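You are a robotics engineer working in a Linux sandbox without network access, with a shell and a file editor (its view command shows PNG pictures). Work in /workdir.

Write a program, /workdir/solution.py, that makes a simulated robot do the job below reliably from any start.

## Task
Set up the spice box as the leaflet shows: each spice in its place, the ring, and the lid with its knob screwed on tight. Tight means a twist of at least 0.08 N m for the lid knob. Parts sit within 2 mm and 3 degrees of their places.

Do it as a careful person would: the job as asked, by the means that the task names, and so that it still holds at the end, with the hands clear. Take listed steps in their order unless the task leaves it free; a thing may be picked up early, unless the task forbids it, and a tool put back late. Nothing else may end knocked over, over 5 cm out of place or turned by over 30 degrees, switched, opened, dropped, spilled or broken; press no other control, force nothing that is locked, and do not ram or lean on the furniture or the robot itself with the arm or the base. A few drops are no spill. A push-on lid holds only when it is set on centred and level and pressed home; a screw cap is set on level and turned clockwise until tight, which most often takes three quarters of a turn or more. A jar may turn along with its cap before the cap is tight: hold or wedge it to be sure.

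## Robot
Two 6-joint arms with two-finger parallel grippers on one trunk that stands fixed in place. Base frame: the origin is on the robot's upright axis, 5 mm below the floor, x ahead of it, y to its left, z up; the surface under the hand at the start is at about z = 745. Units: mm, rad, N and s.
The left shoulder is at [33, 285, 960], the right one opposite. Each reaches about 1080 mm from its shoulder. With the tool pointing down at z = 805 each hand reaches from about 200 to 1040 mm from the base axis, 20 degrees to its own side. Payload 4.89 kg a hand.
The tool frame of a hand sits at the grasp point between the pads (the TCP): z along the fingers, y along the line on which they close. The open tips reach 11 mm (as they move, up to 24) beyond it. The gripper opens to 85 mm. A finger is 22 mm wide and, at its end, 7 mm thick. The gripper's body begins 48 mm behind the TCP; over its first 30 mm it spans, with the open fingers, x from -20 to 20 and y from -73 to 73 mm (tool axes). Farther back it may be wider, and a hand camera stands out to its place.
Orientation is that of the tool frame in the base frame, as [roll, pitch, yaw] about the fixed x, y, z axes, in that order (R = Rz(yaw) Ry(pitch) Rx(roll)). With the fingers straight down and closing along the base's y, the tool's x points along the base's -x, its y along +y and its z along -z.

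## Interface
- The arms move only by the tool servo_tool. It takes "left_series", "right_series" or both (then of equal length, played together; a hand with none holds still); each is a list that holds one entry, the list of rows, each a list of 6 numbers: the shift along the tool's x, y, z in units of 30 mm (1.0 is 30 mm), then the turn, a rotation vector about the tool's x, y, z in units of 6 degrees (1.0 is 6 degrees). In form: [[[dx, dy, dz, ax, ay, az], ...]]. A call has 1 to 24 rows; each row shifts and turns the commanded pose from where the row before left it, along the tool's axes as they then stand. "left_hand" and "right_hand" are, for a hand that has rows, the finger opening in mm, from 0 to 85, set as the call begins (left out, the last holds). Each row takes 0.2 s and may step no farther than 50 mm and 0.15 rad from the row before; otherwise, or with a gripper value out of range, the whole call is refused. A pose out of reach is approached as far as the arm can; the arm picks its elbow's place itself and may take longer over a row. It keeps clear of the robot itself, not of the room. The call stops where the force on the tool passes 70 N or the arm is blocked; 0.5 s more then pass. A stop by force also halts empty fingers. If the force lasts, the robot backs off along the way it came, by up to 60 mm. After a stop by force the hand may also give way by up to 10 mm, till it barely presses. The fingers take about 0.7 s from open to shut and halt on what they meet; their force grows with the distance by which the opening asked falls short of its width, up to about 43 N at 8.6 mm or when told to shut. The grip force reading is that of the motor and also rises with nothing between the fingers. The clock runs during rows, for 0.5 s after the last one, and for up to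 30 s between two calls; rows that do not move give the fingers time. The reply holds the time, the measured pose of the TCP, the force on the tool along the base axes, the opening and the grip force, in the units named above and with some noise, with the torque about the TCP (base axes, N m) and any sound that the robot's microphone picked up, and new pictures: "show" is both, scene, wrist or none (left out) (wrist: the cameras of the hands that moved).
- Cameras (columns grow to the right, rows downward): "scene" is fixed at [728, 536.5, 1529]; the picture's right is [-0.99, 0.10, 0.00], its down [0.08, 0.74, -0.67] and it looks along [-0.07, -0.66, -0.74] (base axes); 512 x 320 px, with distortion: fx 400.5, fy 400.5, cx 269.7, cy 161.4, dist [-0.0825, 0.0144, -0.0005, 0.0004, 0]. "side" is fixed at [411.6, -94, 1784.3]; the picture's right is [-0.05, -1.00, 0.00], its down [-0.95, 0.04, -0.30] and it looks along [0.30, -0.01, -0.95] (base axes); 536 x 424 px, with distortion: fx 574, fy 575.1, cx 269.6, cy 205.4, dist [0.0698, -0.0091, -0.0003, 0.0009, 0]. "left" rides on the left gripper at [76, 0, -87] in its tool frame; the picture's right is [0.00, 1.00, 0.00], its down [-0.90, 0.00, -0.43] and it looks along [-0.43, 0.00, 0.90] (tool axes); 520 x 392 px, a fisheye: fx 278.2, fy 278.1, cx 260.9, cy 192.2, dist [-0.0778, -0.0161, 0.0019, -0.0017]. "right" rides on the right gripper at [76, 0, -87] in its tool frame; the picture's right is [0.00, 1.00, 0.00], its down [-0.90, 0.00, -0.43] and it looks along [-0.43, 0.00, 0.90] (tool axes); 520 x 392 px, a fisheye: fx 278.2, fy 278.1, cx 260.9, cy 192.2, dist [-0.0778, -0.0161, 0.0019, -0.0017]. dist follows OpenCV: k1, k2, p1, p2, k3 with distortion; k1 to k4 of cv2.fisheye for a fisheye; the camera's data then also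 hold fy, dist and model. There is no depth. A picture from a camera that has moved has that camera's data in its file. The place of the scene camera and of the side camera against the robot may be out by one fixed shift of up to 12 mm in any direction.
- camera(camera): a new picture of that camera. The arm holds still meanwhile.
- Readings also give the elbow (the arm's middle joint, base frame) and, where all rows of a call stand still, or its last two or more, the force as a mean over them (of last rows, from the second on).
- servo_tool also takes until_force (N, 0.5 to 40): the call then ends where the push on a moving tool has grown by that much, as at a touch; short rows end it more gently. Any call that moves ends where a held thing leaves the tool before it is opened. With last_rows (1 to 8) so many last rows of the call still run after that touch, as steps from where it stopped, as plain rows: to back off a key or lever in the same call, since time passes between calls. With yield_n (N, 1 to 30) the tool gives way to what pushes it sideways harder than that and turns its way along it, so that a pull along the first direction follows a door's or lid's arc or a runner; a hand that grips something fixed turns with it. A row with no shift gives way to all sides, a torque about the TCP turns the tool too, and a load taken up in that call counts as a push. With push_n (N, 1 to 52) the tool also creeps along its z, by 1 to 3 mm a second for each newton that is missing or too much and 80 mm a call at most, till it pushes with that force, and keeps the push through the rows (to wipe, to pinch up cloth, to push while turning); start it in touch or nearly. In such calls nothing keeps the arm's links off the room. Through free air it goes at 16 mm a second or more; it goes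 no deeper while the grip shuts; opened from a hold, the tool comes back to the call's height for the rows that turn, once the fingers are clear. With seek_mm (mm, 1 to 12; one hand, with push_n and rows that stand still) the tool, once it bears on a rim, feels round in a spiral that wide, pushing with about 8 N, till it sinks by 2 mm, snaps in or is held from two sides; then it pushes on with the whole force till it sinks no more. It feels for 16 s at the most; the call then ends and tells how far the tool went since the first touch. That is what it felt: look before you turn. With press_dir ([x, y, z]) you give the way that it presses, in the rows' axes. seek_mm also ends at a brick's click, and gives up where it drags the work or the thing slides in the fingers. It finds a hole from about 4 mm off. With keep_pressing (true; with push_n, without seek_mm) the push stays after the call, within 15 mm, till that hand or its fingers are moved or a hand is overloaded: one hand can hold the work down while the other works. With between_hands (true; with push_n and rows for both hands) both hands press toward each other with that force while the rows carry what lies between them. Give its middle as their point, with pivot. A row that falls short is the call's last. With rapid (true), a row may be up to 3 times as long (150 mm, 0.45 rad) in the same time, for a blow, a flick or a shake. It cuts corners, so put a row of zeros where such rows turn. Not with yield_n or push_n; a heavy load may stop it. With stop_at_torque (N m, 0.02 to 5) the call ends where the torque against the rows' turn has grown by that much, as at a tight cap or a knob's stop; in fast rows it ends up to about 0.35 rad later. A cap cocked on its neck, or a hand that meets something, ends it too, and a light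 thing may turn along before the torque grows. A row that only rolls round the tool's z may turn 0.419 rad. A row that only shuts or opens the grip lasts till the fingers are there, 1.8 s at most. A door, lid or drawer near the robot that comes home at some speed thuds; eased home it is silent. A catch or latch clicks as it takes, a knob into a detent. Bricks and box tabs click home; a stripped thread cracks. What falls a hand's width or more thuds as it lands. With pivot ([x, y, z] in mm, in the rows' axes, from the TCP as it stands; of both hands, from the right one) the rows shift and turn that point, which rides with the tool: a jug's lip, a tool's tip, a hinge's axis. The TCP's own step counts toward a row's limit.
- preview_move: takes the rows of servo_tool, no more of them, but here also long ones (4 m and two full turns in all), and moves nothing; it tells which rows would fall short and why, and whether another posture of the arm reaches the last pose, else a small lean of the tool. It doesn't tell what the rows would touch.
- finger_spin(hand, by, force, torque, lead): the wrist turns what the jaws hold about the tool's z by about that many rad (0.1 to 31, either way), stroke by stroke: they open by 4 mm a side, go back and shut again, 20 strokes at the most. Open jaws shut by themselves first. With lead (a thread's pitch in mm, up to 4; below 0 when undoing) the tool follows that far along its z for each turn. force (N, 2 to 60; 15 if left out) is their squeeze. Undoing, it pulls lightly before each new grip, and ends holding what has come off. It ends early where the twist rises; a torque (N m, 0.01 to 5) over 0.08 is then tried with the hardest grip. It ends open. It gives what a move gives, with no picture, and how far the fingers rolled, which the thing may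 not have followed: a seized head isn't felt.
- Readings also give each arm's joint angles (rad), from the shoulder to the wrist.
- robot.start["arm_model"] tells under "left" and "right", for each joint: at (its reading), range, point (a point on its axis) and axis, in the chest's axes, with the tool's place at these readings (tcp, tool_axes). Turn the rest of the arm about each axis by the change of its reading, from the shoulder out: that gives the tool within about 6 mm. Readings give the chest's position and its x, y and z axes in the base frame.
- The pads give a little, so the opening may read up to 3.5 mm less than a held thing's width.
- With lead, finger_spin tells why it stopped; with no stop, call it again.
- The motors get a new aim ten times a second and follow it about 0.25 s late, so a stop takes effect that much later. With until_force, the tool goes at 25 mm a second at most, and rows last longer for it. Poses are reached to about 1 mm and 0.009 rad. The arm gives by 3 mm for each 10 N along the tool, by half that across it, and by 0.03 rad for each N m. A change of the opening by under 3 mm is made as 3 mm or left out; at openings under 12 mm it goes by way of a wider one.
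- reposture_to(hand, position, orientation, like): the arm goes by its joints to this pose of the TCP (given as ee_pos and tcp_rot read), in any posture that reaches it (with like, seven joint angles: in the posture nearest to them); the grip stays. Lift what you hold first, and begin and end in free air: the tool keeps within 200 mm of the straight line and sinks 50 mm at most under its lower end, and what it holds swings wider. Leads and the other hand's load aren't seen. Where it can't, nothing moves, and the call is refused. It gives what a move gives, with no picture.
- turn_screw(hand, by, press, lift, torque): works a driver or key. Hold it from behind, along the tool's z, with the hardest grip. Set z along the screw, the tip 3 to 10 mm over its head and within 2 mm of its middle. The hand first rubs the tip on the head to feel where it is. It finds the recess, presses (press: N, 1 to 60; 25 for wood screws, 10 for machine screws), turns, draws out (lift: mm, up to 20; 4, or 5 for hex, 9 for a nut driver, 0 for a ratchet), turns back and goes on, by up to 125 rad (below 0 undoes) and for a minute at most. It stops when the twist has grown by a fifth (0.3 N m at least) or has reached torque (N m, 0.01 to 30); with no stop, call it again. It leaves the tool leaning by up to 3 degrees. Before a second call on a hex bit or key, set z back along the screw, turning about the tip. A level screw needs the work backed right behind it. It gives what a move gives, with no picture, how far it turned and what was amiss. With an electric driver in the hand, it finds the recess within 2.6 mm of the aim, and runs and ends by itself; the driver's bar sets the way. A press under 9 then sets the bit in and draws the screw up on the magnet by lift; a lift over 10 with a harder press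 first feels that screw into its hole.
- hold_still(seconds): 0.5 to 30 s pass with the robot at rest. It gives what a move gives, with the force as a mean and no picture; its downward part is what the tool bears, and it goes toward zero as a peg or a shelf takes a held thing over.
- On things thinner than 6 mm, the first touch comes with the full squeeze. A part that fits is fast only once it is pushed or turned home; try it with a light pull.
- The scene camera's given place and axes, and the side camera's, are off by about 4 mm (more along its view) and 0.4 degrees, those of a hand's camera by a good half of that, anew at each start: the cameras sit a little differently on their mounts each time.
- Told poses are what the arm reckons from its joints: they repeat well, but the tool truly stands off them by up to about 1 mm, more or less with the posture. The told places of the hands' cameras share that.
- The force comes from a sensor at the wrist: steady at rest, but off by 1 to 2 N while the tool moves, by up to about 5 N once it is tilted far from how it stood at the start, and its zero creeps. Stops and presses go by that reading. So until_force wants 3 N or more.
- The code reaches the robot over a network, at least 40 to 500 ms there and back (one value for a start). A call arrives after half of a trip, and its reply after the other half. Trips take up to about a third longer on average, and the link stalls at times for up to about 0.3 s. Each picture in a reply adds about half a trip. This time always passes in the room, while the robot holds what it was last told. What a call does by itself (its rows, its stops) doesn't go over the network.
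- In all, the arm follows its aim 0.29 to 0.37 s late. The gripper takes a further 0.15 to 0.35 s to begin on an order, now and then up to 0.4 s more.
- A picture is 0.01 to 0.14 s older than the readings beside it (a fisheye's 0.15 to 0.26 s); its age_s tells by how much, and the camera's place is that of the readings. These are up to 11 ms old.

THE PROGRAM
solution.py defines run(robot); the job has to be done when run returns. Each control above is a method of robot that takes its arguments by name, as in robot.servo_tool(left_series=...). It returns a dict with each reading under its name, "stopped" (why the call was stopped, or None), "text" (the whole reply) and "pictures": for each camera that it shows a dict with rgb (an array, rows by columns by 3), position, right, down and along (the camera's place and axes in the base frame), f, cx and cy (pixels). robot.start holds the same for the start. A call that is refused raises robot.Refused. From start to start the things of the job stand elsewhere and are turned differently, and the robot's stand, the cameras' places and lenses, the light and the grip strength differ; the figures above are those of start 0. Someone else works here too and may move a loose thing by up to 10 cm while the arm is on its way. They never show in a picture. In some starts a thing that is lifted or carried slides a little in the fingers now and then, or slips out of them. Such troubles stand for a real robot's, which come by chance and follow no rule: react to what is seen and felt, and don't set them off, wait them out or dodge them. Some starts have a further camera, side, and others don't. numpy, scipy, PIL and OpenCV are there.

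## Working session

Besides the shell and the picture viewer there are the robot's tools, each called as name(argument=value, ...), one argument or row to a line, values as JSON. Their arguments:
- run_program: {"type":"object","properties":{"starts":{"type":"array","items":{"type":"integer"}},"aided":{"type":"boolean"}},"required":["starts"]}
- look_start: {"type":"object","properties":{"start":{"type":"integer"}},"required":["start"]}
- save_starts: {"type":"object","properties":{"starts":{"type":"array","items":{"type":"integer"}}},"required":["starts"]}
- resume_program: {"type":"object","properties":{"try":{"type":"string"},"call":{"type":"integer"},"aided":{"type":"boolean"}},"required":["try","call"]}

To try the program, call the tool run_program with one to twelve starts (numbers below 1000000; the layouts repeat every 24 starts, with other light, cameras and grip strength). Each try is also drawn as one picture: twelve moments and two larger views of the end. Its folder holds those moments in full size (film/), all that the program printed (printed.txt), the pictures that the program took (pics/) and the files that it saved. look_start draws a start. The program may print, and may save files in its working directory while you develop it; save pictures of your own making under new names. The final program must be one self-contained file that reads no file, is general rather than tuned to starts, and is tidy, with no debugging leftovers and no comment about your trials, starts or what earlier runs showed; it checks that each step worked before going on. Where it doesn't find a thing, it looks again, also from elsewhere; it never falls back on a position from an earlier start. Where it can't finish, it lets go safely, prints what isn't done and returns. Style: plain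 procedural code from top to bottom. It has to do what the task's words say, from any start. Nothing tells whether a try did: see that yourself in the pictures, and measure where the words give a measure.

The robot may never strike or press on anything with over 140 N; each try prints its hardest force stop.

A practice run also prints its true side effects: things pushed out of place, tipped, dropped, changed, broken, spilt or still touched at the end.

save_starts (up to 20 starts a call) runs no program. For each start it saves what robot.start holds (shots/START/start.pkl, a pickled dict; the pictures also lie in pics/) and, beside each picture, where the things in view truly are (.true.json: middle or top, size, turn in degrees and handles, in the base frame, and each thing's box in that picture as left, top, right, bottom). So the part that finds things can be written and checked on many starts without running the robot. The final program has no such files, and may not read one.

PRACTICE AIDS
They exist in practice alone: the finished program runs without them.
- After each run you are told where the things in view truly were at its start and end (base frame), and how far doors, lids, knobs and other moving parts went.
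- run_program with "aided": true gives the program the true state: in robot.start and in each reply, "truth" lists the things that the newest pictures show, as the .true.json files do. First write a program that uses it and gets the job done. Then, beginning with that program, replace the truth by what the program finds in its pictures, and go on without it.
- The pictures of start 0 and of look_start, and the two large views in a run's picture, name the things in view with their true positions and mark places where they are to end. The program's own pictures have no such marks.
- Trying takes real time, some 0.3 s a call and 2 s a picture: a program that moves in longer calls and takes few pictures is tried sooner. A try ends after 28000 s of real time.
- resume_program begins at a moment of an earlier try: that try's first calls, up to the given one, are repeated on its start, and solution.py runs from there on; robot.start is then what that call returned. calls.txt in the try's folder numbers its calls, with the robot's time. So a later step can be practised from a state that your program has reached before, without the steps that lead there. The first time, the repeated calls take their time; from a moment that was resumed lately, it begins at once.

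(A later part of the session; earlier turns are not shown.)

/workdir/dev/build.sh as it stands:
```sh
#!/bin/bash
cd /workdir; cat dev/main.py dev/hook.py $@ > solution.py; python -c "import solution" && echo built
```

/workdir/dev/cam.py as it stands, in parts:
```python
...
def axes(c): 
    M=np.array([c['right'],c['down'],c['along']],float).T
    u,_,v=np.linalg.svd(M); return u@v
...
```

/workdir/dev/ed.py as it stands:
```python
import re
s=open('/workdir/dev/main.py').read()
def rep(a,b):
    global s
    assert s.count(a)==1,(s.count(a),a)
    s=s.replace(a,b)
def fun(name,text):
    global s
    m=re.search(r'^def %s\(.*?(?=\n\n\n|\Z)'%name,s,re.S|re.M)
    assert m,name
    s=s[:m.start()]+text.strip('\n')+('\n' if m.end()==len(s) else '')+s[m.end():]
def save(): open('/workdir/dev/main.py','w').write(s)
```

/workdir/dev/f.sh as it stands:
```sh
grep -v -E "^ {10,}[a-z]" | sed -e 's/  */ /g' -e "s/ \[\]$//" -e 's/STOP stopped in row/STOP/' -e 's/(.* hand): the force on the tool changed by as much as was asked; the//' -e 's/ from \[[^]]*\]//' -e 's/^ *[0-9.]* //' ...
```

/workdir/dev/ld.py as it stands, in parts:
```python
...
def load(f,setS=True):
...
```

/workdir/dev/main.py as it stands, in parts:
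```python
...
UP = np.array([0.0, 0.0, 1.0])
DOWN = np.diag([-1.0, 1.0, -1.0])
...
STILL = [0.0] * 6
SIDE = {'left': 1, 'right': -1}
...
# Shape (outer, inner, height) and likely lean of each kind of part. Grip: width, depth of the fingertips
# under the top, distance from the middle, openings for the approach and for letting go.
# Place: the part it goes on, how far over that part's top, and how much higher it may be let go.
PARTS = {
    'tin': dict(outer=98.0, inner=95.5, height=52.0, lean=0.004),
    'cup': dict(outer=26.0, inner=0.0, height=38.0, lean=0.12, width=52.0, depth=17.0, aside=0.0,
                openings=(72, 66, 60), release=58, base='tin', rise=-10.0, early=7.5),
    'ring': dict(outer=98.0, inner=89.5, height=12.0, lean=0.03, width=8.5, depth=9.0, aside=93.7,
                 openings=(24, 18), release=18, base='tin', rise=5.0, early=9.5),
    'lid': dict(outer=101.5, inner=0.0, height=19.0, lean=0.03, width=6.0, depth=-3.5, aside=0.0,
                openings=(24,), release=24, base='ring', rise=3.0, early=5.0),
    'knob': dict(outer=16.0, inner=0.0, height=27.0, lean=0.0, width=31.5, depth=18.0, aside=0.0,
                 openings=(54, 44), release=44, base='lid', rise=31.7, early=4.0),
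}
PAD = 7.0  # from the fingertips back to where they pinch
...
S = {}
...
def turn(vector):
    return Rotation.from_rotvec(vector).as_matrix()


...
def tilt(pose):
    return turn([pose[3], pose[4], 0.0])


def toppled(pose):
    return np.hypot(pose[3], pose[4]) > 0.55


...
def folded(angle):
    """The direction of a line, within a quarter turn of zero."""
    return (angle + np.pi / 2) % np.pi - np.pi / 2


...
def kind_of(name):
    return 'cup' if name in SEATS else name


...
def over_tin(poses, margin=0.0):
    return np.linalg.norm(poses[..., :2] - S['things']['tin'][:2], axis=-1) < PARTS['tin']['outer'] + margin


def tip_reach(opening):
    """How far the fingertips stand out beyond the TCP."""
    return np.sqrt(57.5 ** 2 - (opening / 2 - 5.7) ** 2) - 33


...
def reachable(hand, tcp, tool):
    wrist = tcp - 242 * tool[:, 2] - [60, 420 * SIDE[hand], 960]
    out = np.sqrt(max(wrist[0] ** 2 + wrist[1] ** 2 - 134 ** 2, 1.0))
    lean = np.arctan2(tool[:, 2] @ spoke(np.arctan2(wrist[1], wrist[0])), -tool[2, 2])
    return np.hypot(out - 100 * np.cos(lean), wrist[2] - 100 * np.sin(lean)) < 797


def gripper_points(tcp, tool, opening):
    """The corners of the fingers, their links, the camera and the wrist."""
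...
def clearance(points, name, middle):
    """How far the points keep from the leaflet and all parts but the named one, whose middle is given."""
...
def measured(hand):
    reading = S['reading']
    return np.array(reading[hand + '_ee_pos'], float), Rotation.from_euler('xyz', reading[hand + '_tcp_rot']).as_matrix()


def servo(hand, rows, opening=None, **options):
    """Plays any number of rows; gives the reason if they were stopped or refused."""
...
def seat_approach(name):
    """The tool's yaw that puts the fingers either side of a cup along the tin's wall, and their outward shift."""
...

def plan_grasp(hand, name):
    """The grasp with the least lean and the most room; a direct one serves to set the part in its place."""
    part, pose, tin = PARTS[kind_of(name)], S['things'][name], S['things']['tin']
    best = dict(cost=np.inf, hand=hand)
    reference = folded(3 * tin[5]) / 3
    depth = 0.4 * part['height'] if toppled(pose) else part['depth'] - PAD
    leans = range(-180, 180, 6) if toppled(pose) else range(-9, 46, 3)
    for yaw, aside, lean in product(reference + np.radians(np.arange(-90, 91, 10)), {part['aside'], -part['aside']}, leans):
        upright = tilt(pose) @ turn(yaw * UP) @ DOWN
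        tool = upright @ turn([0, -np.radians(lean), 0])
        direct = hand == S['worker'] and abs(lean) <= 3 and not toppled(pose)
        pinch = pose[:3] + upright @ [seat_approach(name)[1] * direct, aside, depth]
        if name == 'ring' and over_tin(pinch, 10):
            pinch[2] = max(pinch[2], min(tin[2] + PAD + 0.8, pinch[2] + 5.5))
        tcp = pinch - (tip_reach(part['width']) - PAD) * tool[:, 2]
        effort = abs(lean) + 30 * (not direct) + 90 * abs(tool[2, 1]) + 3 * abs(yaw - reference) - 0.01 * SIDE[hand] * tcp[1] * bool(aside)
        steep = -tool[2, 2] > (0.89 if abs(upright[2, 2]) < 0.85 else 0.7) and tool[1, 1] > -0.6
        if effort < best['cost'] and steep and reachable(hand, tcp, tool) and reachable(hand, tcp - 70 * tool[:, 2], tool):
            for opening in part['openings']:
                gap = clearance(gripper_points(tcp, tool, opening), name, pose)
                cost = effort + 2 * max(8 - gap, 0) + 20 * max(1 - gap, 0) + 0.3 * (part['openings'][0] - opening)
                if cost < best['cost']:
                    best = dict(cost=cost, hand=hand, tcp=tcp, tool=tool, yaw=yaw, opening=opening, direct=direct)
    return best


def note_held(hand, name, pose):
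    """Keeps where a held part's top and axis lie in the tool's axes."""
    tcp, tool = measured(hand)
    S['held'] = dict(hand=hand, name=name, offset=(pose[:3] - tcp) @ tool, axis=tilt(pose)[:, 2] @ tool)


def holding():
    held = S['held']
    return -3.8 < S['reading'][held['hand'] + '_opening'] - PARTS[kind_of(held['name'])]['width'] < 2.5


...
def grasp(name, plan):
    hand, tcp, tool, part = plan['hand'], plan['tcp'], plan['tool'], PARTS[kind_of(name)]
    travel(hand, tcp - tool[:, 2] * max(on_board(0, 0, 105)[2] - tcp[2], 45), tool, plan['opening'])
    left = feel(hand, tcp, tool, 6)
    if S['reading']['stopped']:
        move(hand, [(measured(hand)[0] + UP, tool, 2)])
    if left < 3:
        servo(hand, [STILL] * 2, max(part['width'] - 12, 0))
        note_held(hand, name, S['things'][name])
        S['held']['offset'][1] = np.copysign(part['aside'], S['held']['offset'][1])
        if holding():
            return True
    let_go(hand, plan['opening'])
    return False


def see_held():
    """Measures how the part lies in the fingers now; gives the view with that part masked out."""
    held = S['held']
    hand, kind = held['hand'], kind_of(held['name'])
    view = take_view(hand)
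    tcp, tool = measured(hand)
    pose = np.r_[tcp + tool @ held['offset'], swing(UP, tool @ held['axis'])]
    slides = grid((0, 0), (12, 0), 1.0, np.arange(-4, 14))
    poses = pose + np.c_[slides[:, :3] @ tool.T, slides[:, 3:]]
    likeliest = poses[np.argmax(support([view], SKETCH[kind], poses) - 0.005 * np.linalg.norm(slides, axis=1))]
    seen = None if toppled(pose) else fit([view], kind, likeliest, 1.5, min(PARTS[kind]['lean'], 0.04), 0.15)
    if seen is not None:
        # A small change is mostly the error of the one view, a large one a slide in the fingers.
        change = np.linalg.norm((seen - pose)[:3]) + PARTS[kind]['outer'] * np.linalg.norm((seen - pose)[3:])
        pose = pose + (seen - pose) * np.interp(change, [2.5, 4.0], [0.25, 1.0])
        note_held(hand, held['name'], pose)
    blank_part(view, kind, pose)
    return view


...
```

```bash
cd /workdir && cat runs/021_start61/log.txt | bash dev/f.sh | grep -v seated | cut -c1-170 | head -60; echo; cat runs/022_start64/log.txt | bash dev/f.sh | grep -v seated | cut -c1-170 | head -60
```

```text
c0 survey () 
c14 survey ->  pics 1 2 3 4 5 6 7
c14 put_in_place KNOB 
c14 inspect ('right', 'knob') 
c18 fit -> knob None sup  pics 8 9
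c18 inspect -> False [809.9 -44.6 781.0 | 0.0 0.0 0.0] TRUE [810.0, -44.0, 768.0] top 781.0 tilt 0 yaw 109.0 
c18 survey (1, 'knob') 
c32 survey ->  pics 10 11 12 13 14 15 16
c32 search_toppled -> None 0.00 TRUE [810.0, -44.0, 768.0] top 781.0 tilt 0 yaw 109.0 
c32 inspect ('right', 'knob') 
c36 fit -> knob None sup  pics 17 18
c40 search_toppled -> None 0.00 TRUE [810.0, -44.0, 768.0] top 781.0 tilt 0 yaw 109.0 pics 19 20
c40 inspect -> False [809.9 -44.6 781.0 | 0.0 0.0 0.0] TRUE [810.0, -44.0, 768.0] top 781.0 tilt 0 yaw 109.0 
c40 survey (2, 'knob') 
c54 survey ->  pics 21 22 23 24 25 26 27
c54 search_toppled -> [810.7 -36.3 764.1 | -131.7 -1.7 0.0] 0.46 TRUE [810.0, -44.0, 768.0] top 781.0 tilt 0 yaw 109.0 
c54 inspect ('left', 'knob') 
c63 search_toppled -> None 0.00 TRUE [810.0, -44.0, 768.0] top 781.0 tilt 0 yaw 109.0 pics 28 29 30 31
c63 inspect -> False [810.7 -36.3 764.1 | -131.7 -1.7 0.0] TRUE [810.0, -44.0, 768.0] top 781.0 tilt 0 yaw 109.0 
c63 survey (3, 'knob') 
c78 survey ->  pics 32 33 34 35 36 37 38
c78 search_toppled -> None 0.00 TRUE [810.0, -44.0, 768.0] top 781.0 tilt 0 yaw 109.0 
c78 inspect ('right', 'knob') 
c82 fit -> knob [810.0 -44.9 780.2 | 0.0 0.0 0.0] sup [0.34, 0.43] pics 39 40
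c82 search_toppled -> None 0.00 TRUE [810.0, -44.0, 768.0] top 781.0 tilt 0 yaw 109.0 
c82 inspect -> True [810.0 -44.9 780.2 | 0.0 0.0 0.0] TRUE [810.0, -44.0, 768.0] top 781.0 tilt 0 yaw 109.0 
c82 grasp knob right cost 15.3 yaw -9 op 54 direct True tcp [810.89 -45.08 785.75] z [-0.05 0.01 -1. ] 
c84 servo r {'until_force': 4.5} [810.9 -45.9 786.3] yaw -10 F [0.1, 0.4, -0.6] T [-0.02, 0.03, 0.0] op 54.0 0.1 
c84 feel -> left 0.6 xy [ 0.01 -0.82] 
c85 servo r {'right_hand': 19.5} [810.9 -45.9 786.4] yaw -10 F [0.1, 0.5, -0.3] T [-0.07, 0.04, -0.01] op 31.5 21.6 
c85 grasp -> (True, (array([0.68, 0. , 6.29]), array([ 0.05, 0. , -1. ]))) 
c85 set_in  
c88 fit -> knob [692.5 -29.3 873.3 | 0.0 0.1 0.0] sup [0.36] pics 41
c88 see_held -> [ 0.72 -0.08 5.96] [ 0.05 0. -1. ] op 31.5 TRUE [693.0, -29.0, 860.0] top 874.0 tilt 0 yaw 109.0 
c88 fit -> lid [692.3 -28.4 814.0 | -0.0 -0.1 10.5] sup [0.5] 
c88 see_base -> True [692.3 -28.4 814.0 | -0.0 -0.1 10.5] TRUE [693.0, -28.0, 812.0] top 828.0 tilt 0 yaw 100.0 
c90 servo r {'until_force': 4.5} [694.1 -28.7 858.5] yaw -10 F [0.2, 0.4, -1.4] T [-0.03, 0.03, -0.01] op 31.5 21.3 STOP 7  
c90 feel -> left 6.7 xy [ 0.62 -0.1 ] 
c91 servo r {'push_n': 8, 'seek_mm': 5} [690.2 -27.9 850.7] yaw -10 F [1.5, 3.0, 5.2] T [-0.18, 0.03, 0.01] op 31.5 22.2 ['the right tool went since the first touch: [-3.
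c92 servo r {'right_hand': 44.0} [690.2 -28. 850.8] yaw -10 F [0.0, 0.9, -0.8] T [-0.1, 0.01, 0.0] op 44.5 0.0 
c93 set_in -> True 
c93 inspect ('right', 'knob') 
c97 fit -> knob [689.3 -28.3 845.5 | -0.1 0.1 10.5] sup [0.56, 0.57] pics 42 43
c97 search_toppled -> [694.6 -24.7 832.7 | -70.3 111.4 0.0] 0.55 TRUE [689.0, -28.0, 833.0] top 846.0 tilt 0 yaw 111.0 
c97 fit -> lid [689.1 -28.5 814.2 | 0.1 0.2 10.5] sup [0.53, 0.55] 
c97 inspect -> True [689.3 -28.3 845.5 | -0.1 0.1 10.5] TRUE [689.0, -28.0, 833.0] top 846.0 tilt 0 yaw 111.0 
c97 put_in_place -> ('knob', True) 
c97 screw_home  
c97 tighten  
c99 servo r {'until_force': 4.5} [690.1 -27.8 850.9] yaw 171 F [0.3, 0.7, -0.4] T [-0.09, 0.05, 0.01] op 44.1 0.0 
c99 feel -> left -0.2 xy [ 0.34 -0.43] 
c100 servo r {'right_hand': 19.5} [690.2 -27.7 851.1] yaw 172 F [0.1, 0.8, -0.5] T [-0.13, 0.01, 0.02] op 31.5 21.4 
c101 servo r {'push_n': 11} [690.2 -27.6 851.1] yaw 172 F [-3.1, -1.1, 13.5] T [-0.15, 0.15, 0.01] op 31.5 22.4 
c102 servo r {'push_n': 11, 'stop_at_torque': 0.15} [691. -26.1 850.2] yaw -122 F [0.7, 2.0, 10.2] T [-0.02, 0.08, 0.01] op 31.5 21.8 
c106 servo r {'right_hand': 19.5} [689.9 -27.5 850.5] yaw 171 F [0.1, 0.4, -0.9] T [-0.04, 0.01, -0.01] op 31.5 21.8 
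c107 servo r {'push_n': 11} [690. -27.5 850.5] yaw 171 F [-3.2, -1.4, 12.8] T [-0.09, 0.1, -0.01] op 31.5 21.2 
c108 servo r {'push_n': 11, 'stop_at_torque': 0.15} [690.4 -27.8 849.3] yaw -123 F [-0.4, -0.7, 10.6] T [0.01, -0.06, 0.01] op 31.5 21.6 
c112 servo r {'right_hand': 19.5} [689.9 -27.7 851.3] yaw 171 F [0.2, 0.4, -0.8] T [-0.02, 0.05, -0.02] op 31.5 21.6 
c113 servo r {'push_n': 11} [690. -27.7 851.2] yaw 171 F [-3.7, -1.6, 14.9] T [-0.09, 0.15, -0.03] op 31.5 22.0 
c114 servo r {'push_n': 11, 'stop_at_torque': 0.15} [690.1 -28.2 850.1] yaw -123 F [0.5, -1.9, 10.9] T [-0.17, 0.05, 0.01] op 31.5 21.9 

c0 survey () 
c14 survey ->  
c14 put_in_place TURMERIC 
c14 inspect ('right', 'turmeric') 
c18 fit -> cup None sup  pics 8 9
c18 inspect -> False [805.1 -92.7 791.1 | 0.4 -0.8 0.0] TRUE [799.0, -136.0, 780.0] top 810.0 tilt 90 yaw -176.0 
c18 survey (1, 'turmeric') 
c32 survey ->  
c32 search_toppled -> [804.5 -155.1 777.4 | 88.9 13.5 -0.0] 0.45 TRUE [799.0, -136.0, 780.0] top 810.0 tilt 90 yaw -176.0 
c32 inspect ('right', 'turmeric') 
c40 search_toppled -> [801.0 -116.2 776.4 | -87.8 -10.0 0.0] 0.46 TRUE [799.0, -136.0, 780.0] top 810.0 tilt 90 yaw -176.0 pics 17 18 19 20
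c44 search_toppled -> [803.9 -155.8 778.8 | 87.8 9.1 -0.0] 0.46 TRUE [799.0, -136.0, 780.0] top 810.0 tilt 90 yaw -176.0 pics 21 22
c44 inspect -> True [803.9 -155.8 778.8 | 87.8 9.1 -0.0] TRUE [799.0, -136.0, 780.0] top 810.0 tilt 90 yaw -176.0 
c44 grasp turmeric right cost 473.3 yaw 83 op 60 direct False tcp [ 805.72 -145.57 790.75] z [-0.25 0.36 -0.9 ] 
c46 servo r {'until_force': 4.5} [ 811.8 -153.5 809.6] yaw 91 F [0.4, 0.4, -0.6] T [-0.02, -0.01, 0.03] op 60.0 0.1 STOP 3  
c46 feel -> left 18.8 xy [ 6.08 -7.93] 
c48 servo r {'right_hand': 60.0} [ 811.2 -153.3 810.7] yaw 90 F [0.8, 0.2, -2.0] T [-0.08, -0.1, 0.04] op 60.0 0.2 
c49 grasp -> (False, None) 
c49 survey (2, 'turmeric') 
c63 survey ->  
c63 search_toppled -> [804.8 -157.0 779.8 | 85.1 14.0 -0.0] 0.45 TRUE [800.0, -136.0, 780.0] top 809.0 tilt 90 yaw -176.0 
c63 inspect ('right', 'turmeric') 
c71 search_toppled -> [799.2 -117.6 778.9 | -90.3 -9.7 0.0] 0.49 TRUE [800.0, -136.0, 780.0] top 809.0 tilt 90 yaw -176.0 pics 30 31 32 33
c75 search_toppled -> [803.4 -155.6 779.4 | 88.0 9.9 -0.0] 0.48 TRUE [800.0, -136.0, 780.0] top 809.0 tilt 90 yaw -176.0 pics 34 35
c75 inspect -> True [803.4 -155.6 779.4 | 88.0 9.9 -0.0] TRUE [800.0, -136.0, 780.0] top 809.0 tilt 90 yaw -176.0 
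c75 grasp turmeric right cost 489.1 yaw 83 op 60 direct False tcp [ 805.3 -145.42 791.38] z [-0.26 0.36 -0.9 ] 
c77 servo r {'until_force': 4.5} [ 810.8 -154. 811.3] yaw 90 F [0.6, 0.6, -1.2] T [-0.03, -0.07, -0.02] op 60.0 0.0 STOP 3  
c77 feel -> left 19.9 xy [ 5.5 -8.58] 
c79 servo r {'right_hand': 60.0} [ 811.1 -154.2 813. ] yaw 90 F [-0.6, 0.7, -1.2] T [-0.04, -0.06, 0.01] op 60.0 0.0 
c80 grasp -> (False, None) 
c80 survey (3, 'turmeric') 
c94 survey ->  
c94 search_toppled -> [801.4 -155.4 780.5 | 88.4 7.3 -0.0] 0.39 TRUE [800.0, -136.0, 780.0] top 809.0 tilt 90 yaw -176.0 
c94 inspect ('right', 'turmeric') 
c102 search_toppled -> [799.0 -117.5 778.9 | -90.4 -10.4 0.0] 0.47 TRUE [800.0, -136.0, 780.0] top 809.0 tilt 90 yaw -176.0 pics 43 44 45 46
c106 search_toppled -> [803.6 -155.5 779.2 | 88.0 10.4 -0.0] 0.48 TRUE [800.0, -136.0, 780.0] top 809.0 tilt 90 yaw -176.0 pics 47 48
c106 inspect -> True [803.6 -155.5 779.2 | 88.0 10.4 -0.0] TRUE [800.0, -136.0, 780.0] top 809.0 tilt 90 yaw -176.0 
c106 grasp turmeric right cost 488.2 yaw 83 op 60 direct False tcp [ 805.45 -145.32 791.2 ] z [-0.27 0.36 -0.9 ] 
c108 servo r {'until_force': 4.5} [ 811.9 -152. 809.6] yaw 91 F [-0.7, 0.3, 1.0] T [-0.05, -0.15, -0.01] op 60.0 0.1 STOP 3  
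c108 feel -> left 18.4 xy [ 6.45 -6.68] 
c110 servo r {'right_hand': 60.0} [ 811.7 -152.3 810.8] yaw 91 F [-0.9, 0.5, -0.6] T [-0.06, -0.14, -0.02] op 60.0 0.0 
c111 grasp -> (False, None) 
c111 survey (4, 'turmeric') 
c125 survey ->  
c125 search_toppled -> [806.5 -154.7 778.9 | 88.6 12.1 0.0] 0.52 TRUE [802.0, -135.0, 780.0] top 807.0 tilt 89 yaw 167.0 
c125 inspect ('right', 'turmeric') 
c133 search_toppled -> [807.5 -153.6 775.3 | 90.9 8.6 0.0] 0.48 TRUE [802.0, -135.0, 780.0] top 807.0 tilt 89 yaw 167.0 pics 56 57 58 59
c137 search_toppled -> [806.2 -154.7 778.3 | 89.1 8.5 0.0] 0.53 TRUE [802.0, -135.0, 780.0] top 807.0 tilt 89 yaw 167.0 pics 60 61
c137 inspect -> True [806.2 -154.7 778.3 | 89.1 8.5 0.0] TRUE [802.0, -135.0, 780.0] top 807.0 tilt 89 yaw 167.0 
c137 grasp turmeric right cost 423.8 yaw 83 op 60 direct False tcp [ 808.06 -144.82 790.47] z [-0.24 0.38 -0.89] 
c139 servo r {'until_force': 4.5} [ 813.4 -152.8 809.1] yaw 90 F [-0.5, 0.8, -0.3] T [0.03, -0.09, 0.02] op 60.0 0.1 STOP 3  
c139 feel -> left 18.6 xy [ 5.34 -7.98] 
c141 servo r {'right_hand': 60.0} [ 813.4 -152.8 810.1] yaw 90 F [-0.8, 0.8, -1.1] T [-0.05, -0.12, 0.01] op 60.0 0.0 
c142 grasp -> (False, None) 
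c142 survey (5, 'turmeric') 
c156 survey ->  
c156 search_toppled -> [805.9 -154.9 778.5 | 88.6 12.0 -0.0] 0.49 TRUE [802.0, -135.0, 780.0] top 807.0 tilt 89 yaw 171.0 
c156 inspect ('right', 'turmeric') 
c164 search_toppled -> [807.0 -153.7 775.7 | 91.1 8.2 0.0] 0.49 TRUE [802.0, -135.0, 780.0] top 807.0 tilt 89 yaw 171.0 pics 69 70 71 72
c168 search_toppled -> [806.3 -154.5 778.2 | 89.3 11.1 0.0] 0.54 TRUE [802.0, -135.0, 780.0] top 807.0 tilt 89 yaw 171.0 pics 73 74
```

```bash
cd /workdir/dev && python - <<'E'
from ed import *
fun('plan_grasp','''
def grips(hand, name):
    """The ways to take a part, each with its effort; a direct one serves to set the part in its place."""
    part, pose, tin = PARTS[kind_of(name)], S['things'][name], S['things']['tin']
    reference, axis = folded(3 * tin[5]) / 3, tilt(pose)[:, 2]
    depth = 0.4 * part['height'] if toppled(pose) else part['depth'] - PAD
    leans = range(-180, 180, 6) if toppled(pose) else range(-9, 46, 3)
    for yaw, aside, lean in product(reference + np.radians(np.arange(-90, 91, 10)), {part['aside'], -part['aside']}, leans):
        upright = tilt(pose) @ turn(yaw * UP) @ DOWN
        tool = upright @ turn([0, -np.radians(lean), 0])
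        direct = hand == S['worker'] and abs(lean) <= 3 and not toppled(pose)
        pinch = pose[:3] + upright @ [seat_approach(name)[1] * direct, aside, depth]
        if name == 'ring' and over_tin(pinch, 10):
            pinch[2] = max(pinch[2], min(tin[2] + PAD + 0.8, pinch[2] + 5.5))
        effort = abs(lean) + 30 * (not direct) + 90 * abs(tool[2, 1]) + 3 * abs(yaw - reference)
        effort -= 0.01 * SIDE[hand] * pinch[1] * bool(aside)
        if -tool[2, 2] > (0.89 if abs(axis[2]) < 0.85 else 0.7) and tool[1, 1] > -0.6:
            yield dict(effort=effort, pinch=pinch, tool=tool, yaw=yaw, width=part['width'], direct=direct)
    if abs(axis[2]) < 0.5:
        # A part that lies close along something can still be taken by its ends and moved clear.
        yaw = folded(np.arctan2(pose[4], pose[3]))
        pinch = pose[:3] - part['height'] / 2 * axis + 0.25 * part['outer'] * UP
        for lean in range(-24, 25, 6):
            tool = turn(yaw * UP) @ DOWN @ turn([0, -np.radians(lean), 0])
            yield dict(effort=90 + abs(lean), pinch=pinch, tool=tool, yaw=yaw, width=part['height'], direct=False)


def plan_grasp(hand, name):
    """The grasp within reach that has the least effort and the most room."""
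    part, best = PARTS[kind_of(name)], dict(cost=np.inf, hand=hand)
    for grip in grips(hand, name):
        tool = grip['tool']
        tcp = grip['pinch'] - (tip_reach(grip['width']) - PAD) * tool[:, 2]
        if grip['effort'] < best['cost'] and reachable(hand, tcp, tool) and reachable(hand, tcp - 70 * tool[:, 2], tool):
            for spare in part['spares']:
                gap = clearance(gripper_points(tcp, tool, grip['width'] + spare), name, S['things'][name])
                cost = grip['effort'] + 2 * max(8 - gap, 0) + 20 * max(1 - gap, 0) + 0.3 * (part['spares'][0] - spare)
                if cost < best['cost']:
                    best = dict(grip, cost=cost, hand=hand, tcp=tcp, opening=grip['width'] + spare)
    return best
''')
rep("openings=(72, 66, 60)","spares=(20, 14, 8)")
rep("openings=(24, 18)","spares=(15.5, 9.5)")
rep("openings=(24,)","spares=(18,)")
rep("openings=(54, 44)","spares=(22.5, 12.5)")
rep("distance from the middle, openings for the approach and for letting go.","distance from the middle, spare opening for the approach, opening for letting go.")
fun('note_held','''
def note_held(pose):
    """Keeps where the held part's top and axis lie in the tool's axes."""
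    tcp, tool = measured(S['held']['hand'])
    S['held'].update(offset=(pose[:3] - tcp) @ tool, axis=tilt(pose)[:, 2] @ tool)
''')
rep("S['reading'][held['hand'] + '_opening'] - PARTS[kind_of(held['name'])]['width'] < 2.5","S['reading'][held['hand'] + '_opening'] - held['width'] < 2.5")
rep("""        servo(hand, [STILL] * 2, max(part['width'] - 12, 0))
        note_held(hand, name, S['things'][name])
""","""        servo(hand, [STILL] * 2, max(plan['width'] - 12, 0))
        S['held'] = dict(hand=hand, name=name, width=plan['width'])
        note_held(S['things'][name])
""")
rep("note_held(hand, held['name'], pose)","note_held(pose)")
save()
E
grep -n "openings\|note_held" main.py hook.py; cd /workdir; python - <<'E'
import sys,time; sys.path.insert(0,'/workdir/dev')
from ld import *
v=load('/workdir/runs/022_start64/v023.pkl')
t=time.time()
for h in SIDE: print(plan_grasp(h,'turmeric'))
print(time.time()-t)
E
bash dev/build.sh dev/res.py
```

```text
main.py:762:def note_held(pose):
main.py:791:        note_held(S['things'][name])
main.py:814:        note_held(pose)
{'effort': 102, 'pinch': array([ 801.92, -136.87,  784.71]), 'tool': array([[-0.97, -0.1 ,  0.21],
       [-0.1 ,  0.99,  0.02],
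       [-0.21,  0.  , -0.98]]), 'yaw': np.float64(0.10358011528356492), 'width': 38.0, 'direct': False, 'cost': 102.0, 'hand': 'left', 'tcp': array([ 798.62, -137.22,  800.3 ]), 'opening': 58.0}
{'effort': 90, 'pinch': array([ 801.92, -136.87,  784.71]), 'tool': array([[-0.99, -0.1 ,  0.  ],
       [-0.1 ,  0.99,  0.  ],
       [ 0.  ,  0.  , -1.  ]]), 'yaw': np.float64(0.10358011528356492), 'width': 38.0, 'direct': False, 'cost': 90.0, 'hand': 'right', 'tcp': array([ 801.92, -136.87,  800.65]), 'opening': 58.0}
0.06818366050720215
built
```

resume_program(
  try="020_start64",
  call=247,
  aided=true,
)

```text
start 64: the program ran to its end; ended at 1245 s after 335 calls; force stops 0; side effects: none; picture: runs/023_start64/film.png
truly, at the start (base frame, mm): spice tin middle [674.0, -134.0, 780.0], turned -87.0 degrees; salt cup middle [830.0, 99.0, 773.0], turned 93.0 degrees; turmeric cup middle [838.0, -71.0, 773.0], turned 93.0 degrees; mustard cup middle [850.0, -326.0, 773.0], turned 93.0 degrees; chilli cup middle [770.0, 189.0, 773.0], turned -115.0 degrees; coriander cup middle [854.0, -410.0, 773.0], turned 93.0 degrees; cardamom cup middle [834.0, 14.0, 773.0], turned 93.0 degrees; clove cup middle [846.0, -241.0, 773.0], turned 93.0 degrees; sealing ring middle [624.0, 88.0, 760.0], turned -175.0 degrees; glazed lid middle [676.0, -392.0, 770.0], turned -87.0 degrees; lid knob middle [842.0, -156.0, 767.0], turned 93.0 degrees; napkin middle [749.0, 359.0, 769.0], its own corners [[875.0, 324.0, 744.0], [751.0, 347.0, 744.0], [687.0, 301.0, 744.0], [771.0, 462.0, 746.0]], 20% lying open; spice board middle [726.0, -131.0, 749.0], turned -87.0 degrees; knurled nut middle [693.0, 572.0, 753.0], turned 93.0 degrees; bearing ring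 middle [613.0, 568.0, 749.0], turned 93.0 degrees; pump cover middle [528.0, 564.0, 757.0], turned 93.0 degrees
truly, at the end (base frame, mm): spice tin middle [674.0, -134.0, 780.0], turned -87.0 degrees; salt cup middle [674.0, -133.0, 777.0], turned 92.0 degrees; turmeric cup middle [841.0, -330.0, 780.0], turned 166.0 degrees; mustard cup middle [703.0, -77.0, 777.0], turned -168.0 degrees; chilli cup middle [639.0, -79.0, 777.0], turned -178.0 degrees; coriander cup middle [854.0, -410.0, 773.0], turned 93.0 degrees; cardamom cup middle [834.0, 14.0, 773.0], turned 93.0 degrees; clove cup middle [846.0, -241.0, 773.0], turned 93.0 degrees; sealing ring middle [624.0, 88.0, 760.0], turned -175.0 degrees; glazed lid middle [676.0, -392.0, 770.0], turned -87.0 degrees; lid knob middle [844.0, -158.0, 767.0], turned 96.0 degrees; pump impeller middle [443.0, 560.0, 760.0], turned 113.0 degrees; pump cover middle [528.0, 564.0, 757.0], turned 93.0 degrees; bearing ring middle [613.0, 568.0, 749.0], turned 93.0 degrees; knurled nut middle [693.0, 572.0, 753.0], turned 93.0 degrees; napkin middle [749.0, 359.0, 769.0], its own corners [[875.0, 324.0, 744.0], [751.0, 347.0, 744.0], [687.0, 301.0, 744.0], [771.0, 462.0, 746.0]], 20% lying open
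Not done: mustard, turmeric, clove, cardamom, coriander, ring, lid, knob
```

```bash
cd /workdir && cat runs/023_start64/log.txt | bash dev/f.sh | grep -v -E "seated -> (clove|card|cori|salt|chil)" | cut -c1-170 | sed -n '12,75p'
```

```text
c32 inspect ('right', 'turmeric') 
c40 search_toppled -> [801.2 -116.6 776.2 | -89.0 -9.7 0.0] 0.46 TRUE [799.0, -136.0, 780.0] top 810.0 tilt 90 yaw -176.0 pics 17 18 19 20
c44 search_toppled -> [804.0 -155.4 778.6 | 88.2 10.2 -0.0] 0.47 TRUE [799.0, -136.0, 780.0] top 810.0 tilt 90 yaw -176.0 pics 21 22
c44 inspect -> True [804.0 -155.4 778.6 | 88.2 10.2 -0.0] TRUE [799.0, -136.0, 780.0] top 810.0 tilt 90 yaw -176.0 
c44 seated -> turmeric False err [63.9 -24.3 -15.3 | 88.1 10.3 -2.9] 
c44 grasp turmeric right cost 90.0 yaw 7 op 58 direct False tcp [ 801.85 -136.54 800.65] z [ 0. 0. -1.] 
c46 servo r {'until_force': 4.5} [ 801.6 -136.1 800.3] yaw 7 F [1.2, 0.2, -0.2] T [-0.03, 0.16, 0.01] op 58.0 0.1 
c46 feel -> left -0.3 xy [-0.25 0.44] 
c47 servo r {'right_hand': 26.0} [ 801.6 -136. 800.5] yaw 7 F [1.1, 0.4, 0.2] T [-0.01, 0.14, 0.01] op 37.6 33.4 
c47 grasp -> (True, (array([-0.16, -0. , 21.94]), array([ 0. , -1. , -0.02]))) 
c47 set_aside  
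c50 see_held -> [-0.16 -0. 21.94] [ 0. -1. -0.02] op 37.6 TRUE [832.0, -329.0, 859.0] top 893.0 tilt 72 yaw -172.0 pics 23
c52 servo r {'until_force': 4.5} [ 827. -326.1 803.8] yaw 76 F [2.0, -0.6, 0.5] T [0.1, 0.2, 0.01] op 37.6 33.2 STOP 20  
c52 feel -> left -8.7 xy [-0.05 -0.35] 
c53 servo r {'right_hand': 62.0} [ 827. -326.1 803.8] yaw 76 F [1.9, -0.5, -0.2] T [0.09, 0.22, 0.0] op 62.8 0.3 
c54 set_aside -> True 
c54 inspect ('right', 'turmeric') 
c58 fit -> cup None sup  pics 24 25
c58 inspect -> False [833.4 -327.2 791.5 | 0.0 0.0 0.0] TRUE [842.0, -329.0, 780.0] top 806.0 tilt 89 yaw 162.0 
c58 survey (1, 'turmeric') 
c72 seated -> mustard True err [-0.8 1.8 -0.9 | -7.5 6.6 -2.5] 
c72 survey ->  
c72 search_toppled -> [825.2 -324.7 778.1 | -29.3 -87.1 0.0] 0.55 TRUE [842.0, -329.0, 780.0] top 806.0 tilt 89 yaw 162.0 
c72 inspect ('right', 'turmeric') 
c80 search_toppled -> [863.7 -335.2 777.7 | 26.0 82.1 0.0] 0.56 TRUE [842.0, -329.0, 780.0] top 806.0 tilt 89 yaw 162.0 pics 33 34 35 36
c84 search_toppled -> [861.7 -335.0 778.9 | 26.3 84.4 0.0] 0.57 TRUE [842.0, -329.0, 780.0] top 806.0 tilt 89 yaw 162.0 pics 37 38
c84 inspect -> True [861.7 -335.0 778.9 | 26.3 84.4 0.0] TRUE [842.0, -329.0, 780.0] top 806.0 tilt 89 yaw 162.0 
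c84 seated -> turmeric False err [121.4 -203.5 -14.6 | 26.3 84.4 -2.5] 
c84 grasp turmeric right cost 90.0 yaw 73 op 58 direct False tcp [ 843.58 -329.37 800.82] z [ 0. 0. -1.] 
c86 servo r {'until_force': 4.5} [ 844.1 -329.1 800.9] yaw 73 F [0.8, -0.1, -0.4] T [0.0, 0.11, 0.01] op 58.4 0.0 
c86 feel -> left 0.1 xy [0.52 0.27] 
c87 servo r {'right_hand': 26.0} [ 844.1 -329.1 800.9] yaw 73 F [1.1, 0.0, -0.2] T [-0.02, 0.16, 0.01] op 37.6 33.7 
c87 grasp -> (True, (array([ 0.35, -0. , 22.01]), array([ 0. , -1. , -0.03]))) 
c87 set_aside  
c90 see_held -> [ 0.35 -0. 22.01] [ 0. -1. -0.03] op 37.6 TRUE [833.0, -328.0, 858.0] top 889.0 tilt 72 yaw 167.0 pics 39
c92 servo r {'until_force': 4.5} [ 826.9 -325.3 804. ] yaw 76 F [1.9, -0.8, 0.7] T [0.13, 0.2, 0.02] op 37.6 34.1 STOP 20  
c92 feel -> left -8.6 xy [-0.26 -0.07] 
c93 servo r {'right_hand': 62.0} [ 826.9 -325.3 804. ] yaw 76 F [1.8, -0.8, -0.2] T [0.13, 0.2, 0.02] op 62.4 0.1 
c94 set_aside -> True 
c94 inspect ('right', 'turmeric') 
c98 fit -> cup None sup  pics 40 41
c98 inspect -> False [833.4 -327.2 791.5 | 0.0 0.0 0.0] TRUE [840.0, -330.0, 780.0] top 806.0 tilt 89 yaw 166.0 
c98 survey (1, 'turmeric') 
c112 seated -> mustard True err [-0.3 1.9 -1.4 | -7.7 6.4 -2.5] 
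c112 survey ->  
c112 search_toppled -> [823.8 -326.4 778.2 | -21.3 -89.4 0.0] 0.52 TRUE [840.0, -330.0, 780.0] top 806.0 tilt 89 yaw 166.0 
c112 inspect ('right', 'turmeric') 
c120 search_toppled -> [862.8 -335.1 777.9 | 23.2 81.9 0.0] 0.60 TRUE [840.0, -330.0, 780.0] top 806.0 tilt 89 yaw 166.0 pics 49 50 51 52
c124 search_toppled -> [860.9 -334.8 779.2 | 22.9 84.3 0.0] 0.60 TRUE [840.0, -330.0, 780.0] top 806.0 tilt 89 yaw 166.0 pics 53 54
c124 inspect -> True [860.9 -334.8 779.2 | 22.9 84.3 0.0] TRUE [840.0, -330.0, 780.0] top 806.0 tilt 89 yaw 166.0 
c124 seated -> turmeric False err [120.8 -203.2 -14.5 | 22.9 84.4 -2.5] 
c124 grasp turmeric right cost 90.0 yaw 75 op 58 direct False tcp [ 842.59 -329.85 800.74] z [ 0. 0. -1.] 
c126 servo r {'until_force': 4.5} [ 842.8 -329.7 801.3] yaw 75 F [0.8, 0.3, -0.1] T [-0.06, 0.09, 0.01] op 58.4 0.0 
c126 feel -> left 0.6 xy [0.21 0.15] 
c127 servo r {'right_hand': 26.0} [ 842.9 -329.7 801.1] yaw 75 F [0.9, 0.2, -0.1] T [-0.04, 0.11, 0.01] op 37.6 34.1 
c127 grasp -> (True, (array([ 0.12, -0. , 21.95]), array([-0. , -1. , -0.05]))) 
c127 set_aside  
c130 see_held -> [ 0.12 -0. 21.95] [-0. -1. -0.05] op 37.6 TRUE [833.0, -328.0, 858.0] top 890.0 tilt 71 yaw 168.0 pics 55
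c132 servo r {'until_force': 4.5} [ 826.6 -325.5 803.8] yaw 76 F [1.7, -0.7, 0.7] T [0.11, 0.12, 0.02] op 37.6 33.4 STOP 20  
c132 feel -> left -8.7 xy [-0.49 0.08] 
c133 servo r {'right_hand': 62.0} [ 826.7 -325.5 803.9] yaw 76 F [1.3, -0.6, 0.0] T [0.11, 0.14, 0.01] op 62.4 0.3 
c134 set_aside -> True 
c134 inspect ('right', 'turmeric') 
c138 fit -> cup None sup  pics 56 57
```

```bash
cd /workdir/dev && python - <<'E'
from ed import *
rep("effort=90 + abs(lean)","effort=190 + abs(lean)")
save()
E
cd ..; bash dev/build.sh dev/res.py
```

```text
built
```

resume_program(
  try="020_start64",
  call=247,
  aided=true,
)

```text
start 64: the program ran to its end; ended at 1057 s after 283 calls; force stops 0; side effects: none; picture: runs/024_start64/film.png
truly, at the start (base frame, mm): spice tin middle [674.0, -134.0, 780.0], turned -87.0 degrees; salt cup middle [830.0, 99.0, 773.0], turned 93.0 degrees; turmeric cup middle [838.0, -71.0, 773.0], turned 93.0 degrees; mustard cup middle [850.0, -326.0, 773.0], turned 93.0 degrees; chilli cup middle [770.0, 189.0, 773.0], turned -115.0 degrees; coriander cup middle [854.0, -410.0, 773.0], turned 93.0 degrees; cardamom cup middle [834.0, 14.0, 773.0], turned 93.0 degrees; clove cup middle [846.0, -241.0, 773.0], turned 93.0 degrees; sealing ring middle [624.0, 88.0, 760.0], turned -175.0 degrees; glazed lid middle [676.0, -392.0, 770.0], turned -87.0 degrees; lid knob middle [842.0, -156.0, 767.0], turned 93.0 degrees; napkin middle [749.0, 359.0, 769.0], its own corners [[875.0, 324.0, 744.0], [751.0, 347.0, 744.0], [687.0, 301.0, 744.0], [771.0, 462.0, 746.0]], 20% lying open; spice board middle [726.0, -131.0, 749.0], turned -87.0 degrees; knurled nut middle [693.0, 572.0, 753.0], turned 93.0 degrees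; bearing ring middle [613.0, 568.0, 749.0], turned 93.0 degrees; pump cover middle [528.0, 564.0, 757.0], turned 93.0 degrees
truly, at the end (base frame, mm): spice tin middle [675.0, -133.0, 780.0], turned -87.0 degrees; salt cup middle [675.0, -133.0, 777.0], turned 92.0 degrees; turmeric cup middle [738.0, -130.0, 777.0], turned -174.0 degrees; mustard cup middle [704.0, -77.0, 777.0], turned -168.0 degrees; chilli cup middle [640.0, -79.0, 777.0], turned -178.0 degrees; coriander cup middle [611.0, -137.0, 777.0], turned 93.0 degrees; cardamom cup middle [646.0, -191.0, 777.0], turned 153.0 degrees; clove cup middle [710.0, -187.0, 777.0], turned 33.0 degrees; sealing ring middle [675.0, -134.0, 805.0], turned -175.0 degrees; glazed lid middle [676.0, -134.0, 811.0], turned -87.0 degrees; lid knob middle [676.0, -134.0, 829.0], turned 96.0 degrees; pump impeller middle [443.0, 560.0, 760.0], turned 113.0 degrees; pump cover middle [528.0, 564.0, 757.0], turned 93.0 degrees; bearing ring middle [613.0, 568.0, 749.0], turned 93.0 degrees; knurled nut middle [693.0, 572.0, 753.0], turned 93.0 degrees; napkin middle [749.0, 359.0, 769.0], its own corners [[875.0, 324.0, 744.0], [751.0, 347.0, 744.0], [687.0, 301.0, 744.0], [771.0, 462.0, 746.0]], 20% lying open
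The spice box is set up.
```

```bash
cd /workdir; cp dev/main.py dev/main_v5.py; bash dev/build.sh; cat dev/sm.py; df -h . | tail -1
```

```text
built
import sys,re
# one line per run: step[events]  i=inspect ok I=inspect failed g/G=grasp a/A=set_aside s/S=set_in V=survey h=held fit failed B=base not seen
for d in sys.argv[1:]:
    out=''; prev=''
    for l in open(d+'/log.txt'):
        m=re.search(r'put_in_place ([A-Z]+)',l)
        if m: out+=' '+m.group(1)[:4].lower()+':'
        for k,a,b in (('inspect','i','I'),('grasp','g','G'),('set_aside','a','A'),('set_in','s','S'),('tighten',' t',' T'),('see_base','','B'),('calibrate','c','C')):
            m=re.search(k+r' -> \(?(?:np\.)?(True|False|None)',l)
            if m: out+=a if m.group(1)=='True' else b
        if 'survey ->' in l: out+='V'
        if ' DROP ' in l: out+='(DROP)'
        if 'search_toppled ->' in l: out+='x' if 'None' in l.split('TRUE')[0] else 'o'
        if 'see_held ->' in l and 'None' in prev: out+='h'
        if 'seek_mm' in l: out+='(seek)'
        if 'left the tool' in l or 'leaves' in l or 'slipped' in l: out+='(slip)'
        if re.search('thud|crack|click',l): out+='(%s)'%re.search('thud|crack|click',l).group(0)
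        prev=l
    print(d.split('start')[-1],out)
/dev/vda        252G  6.4G   75G   8% /
```

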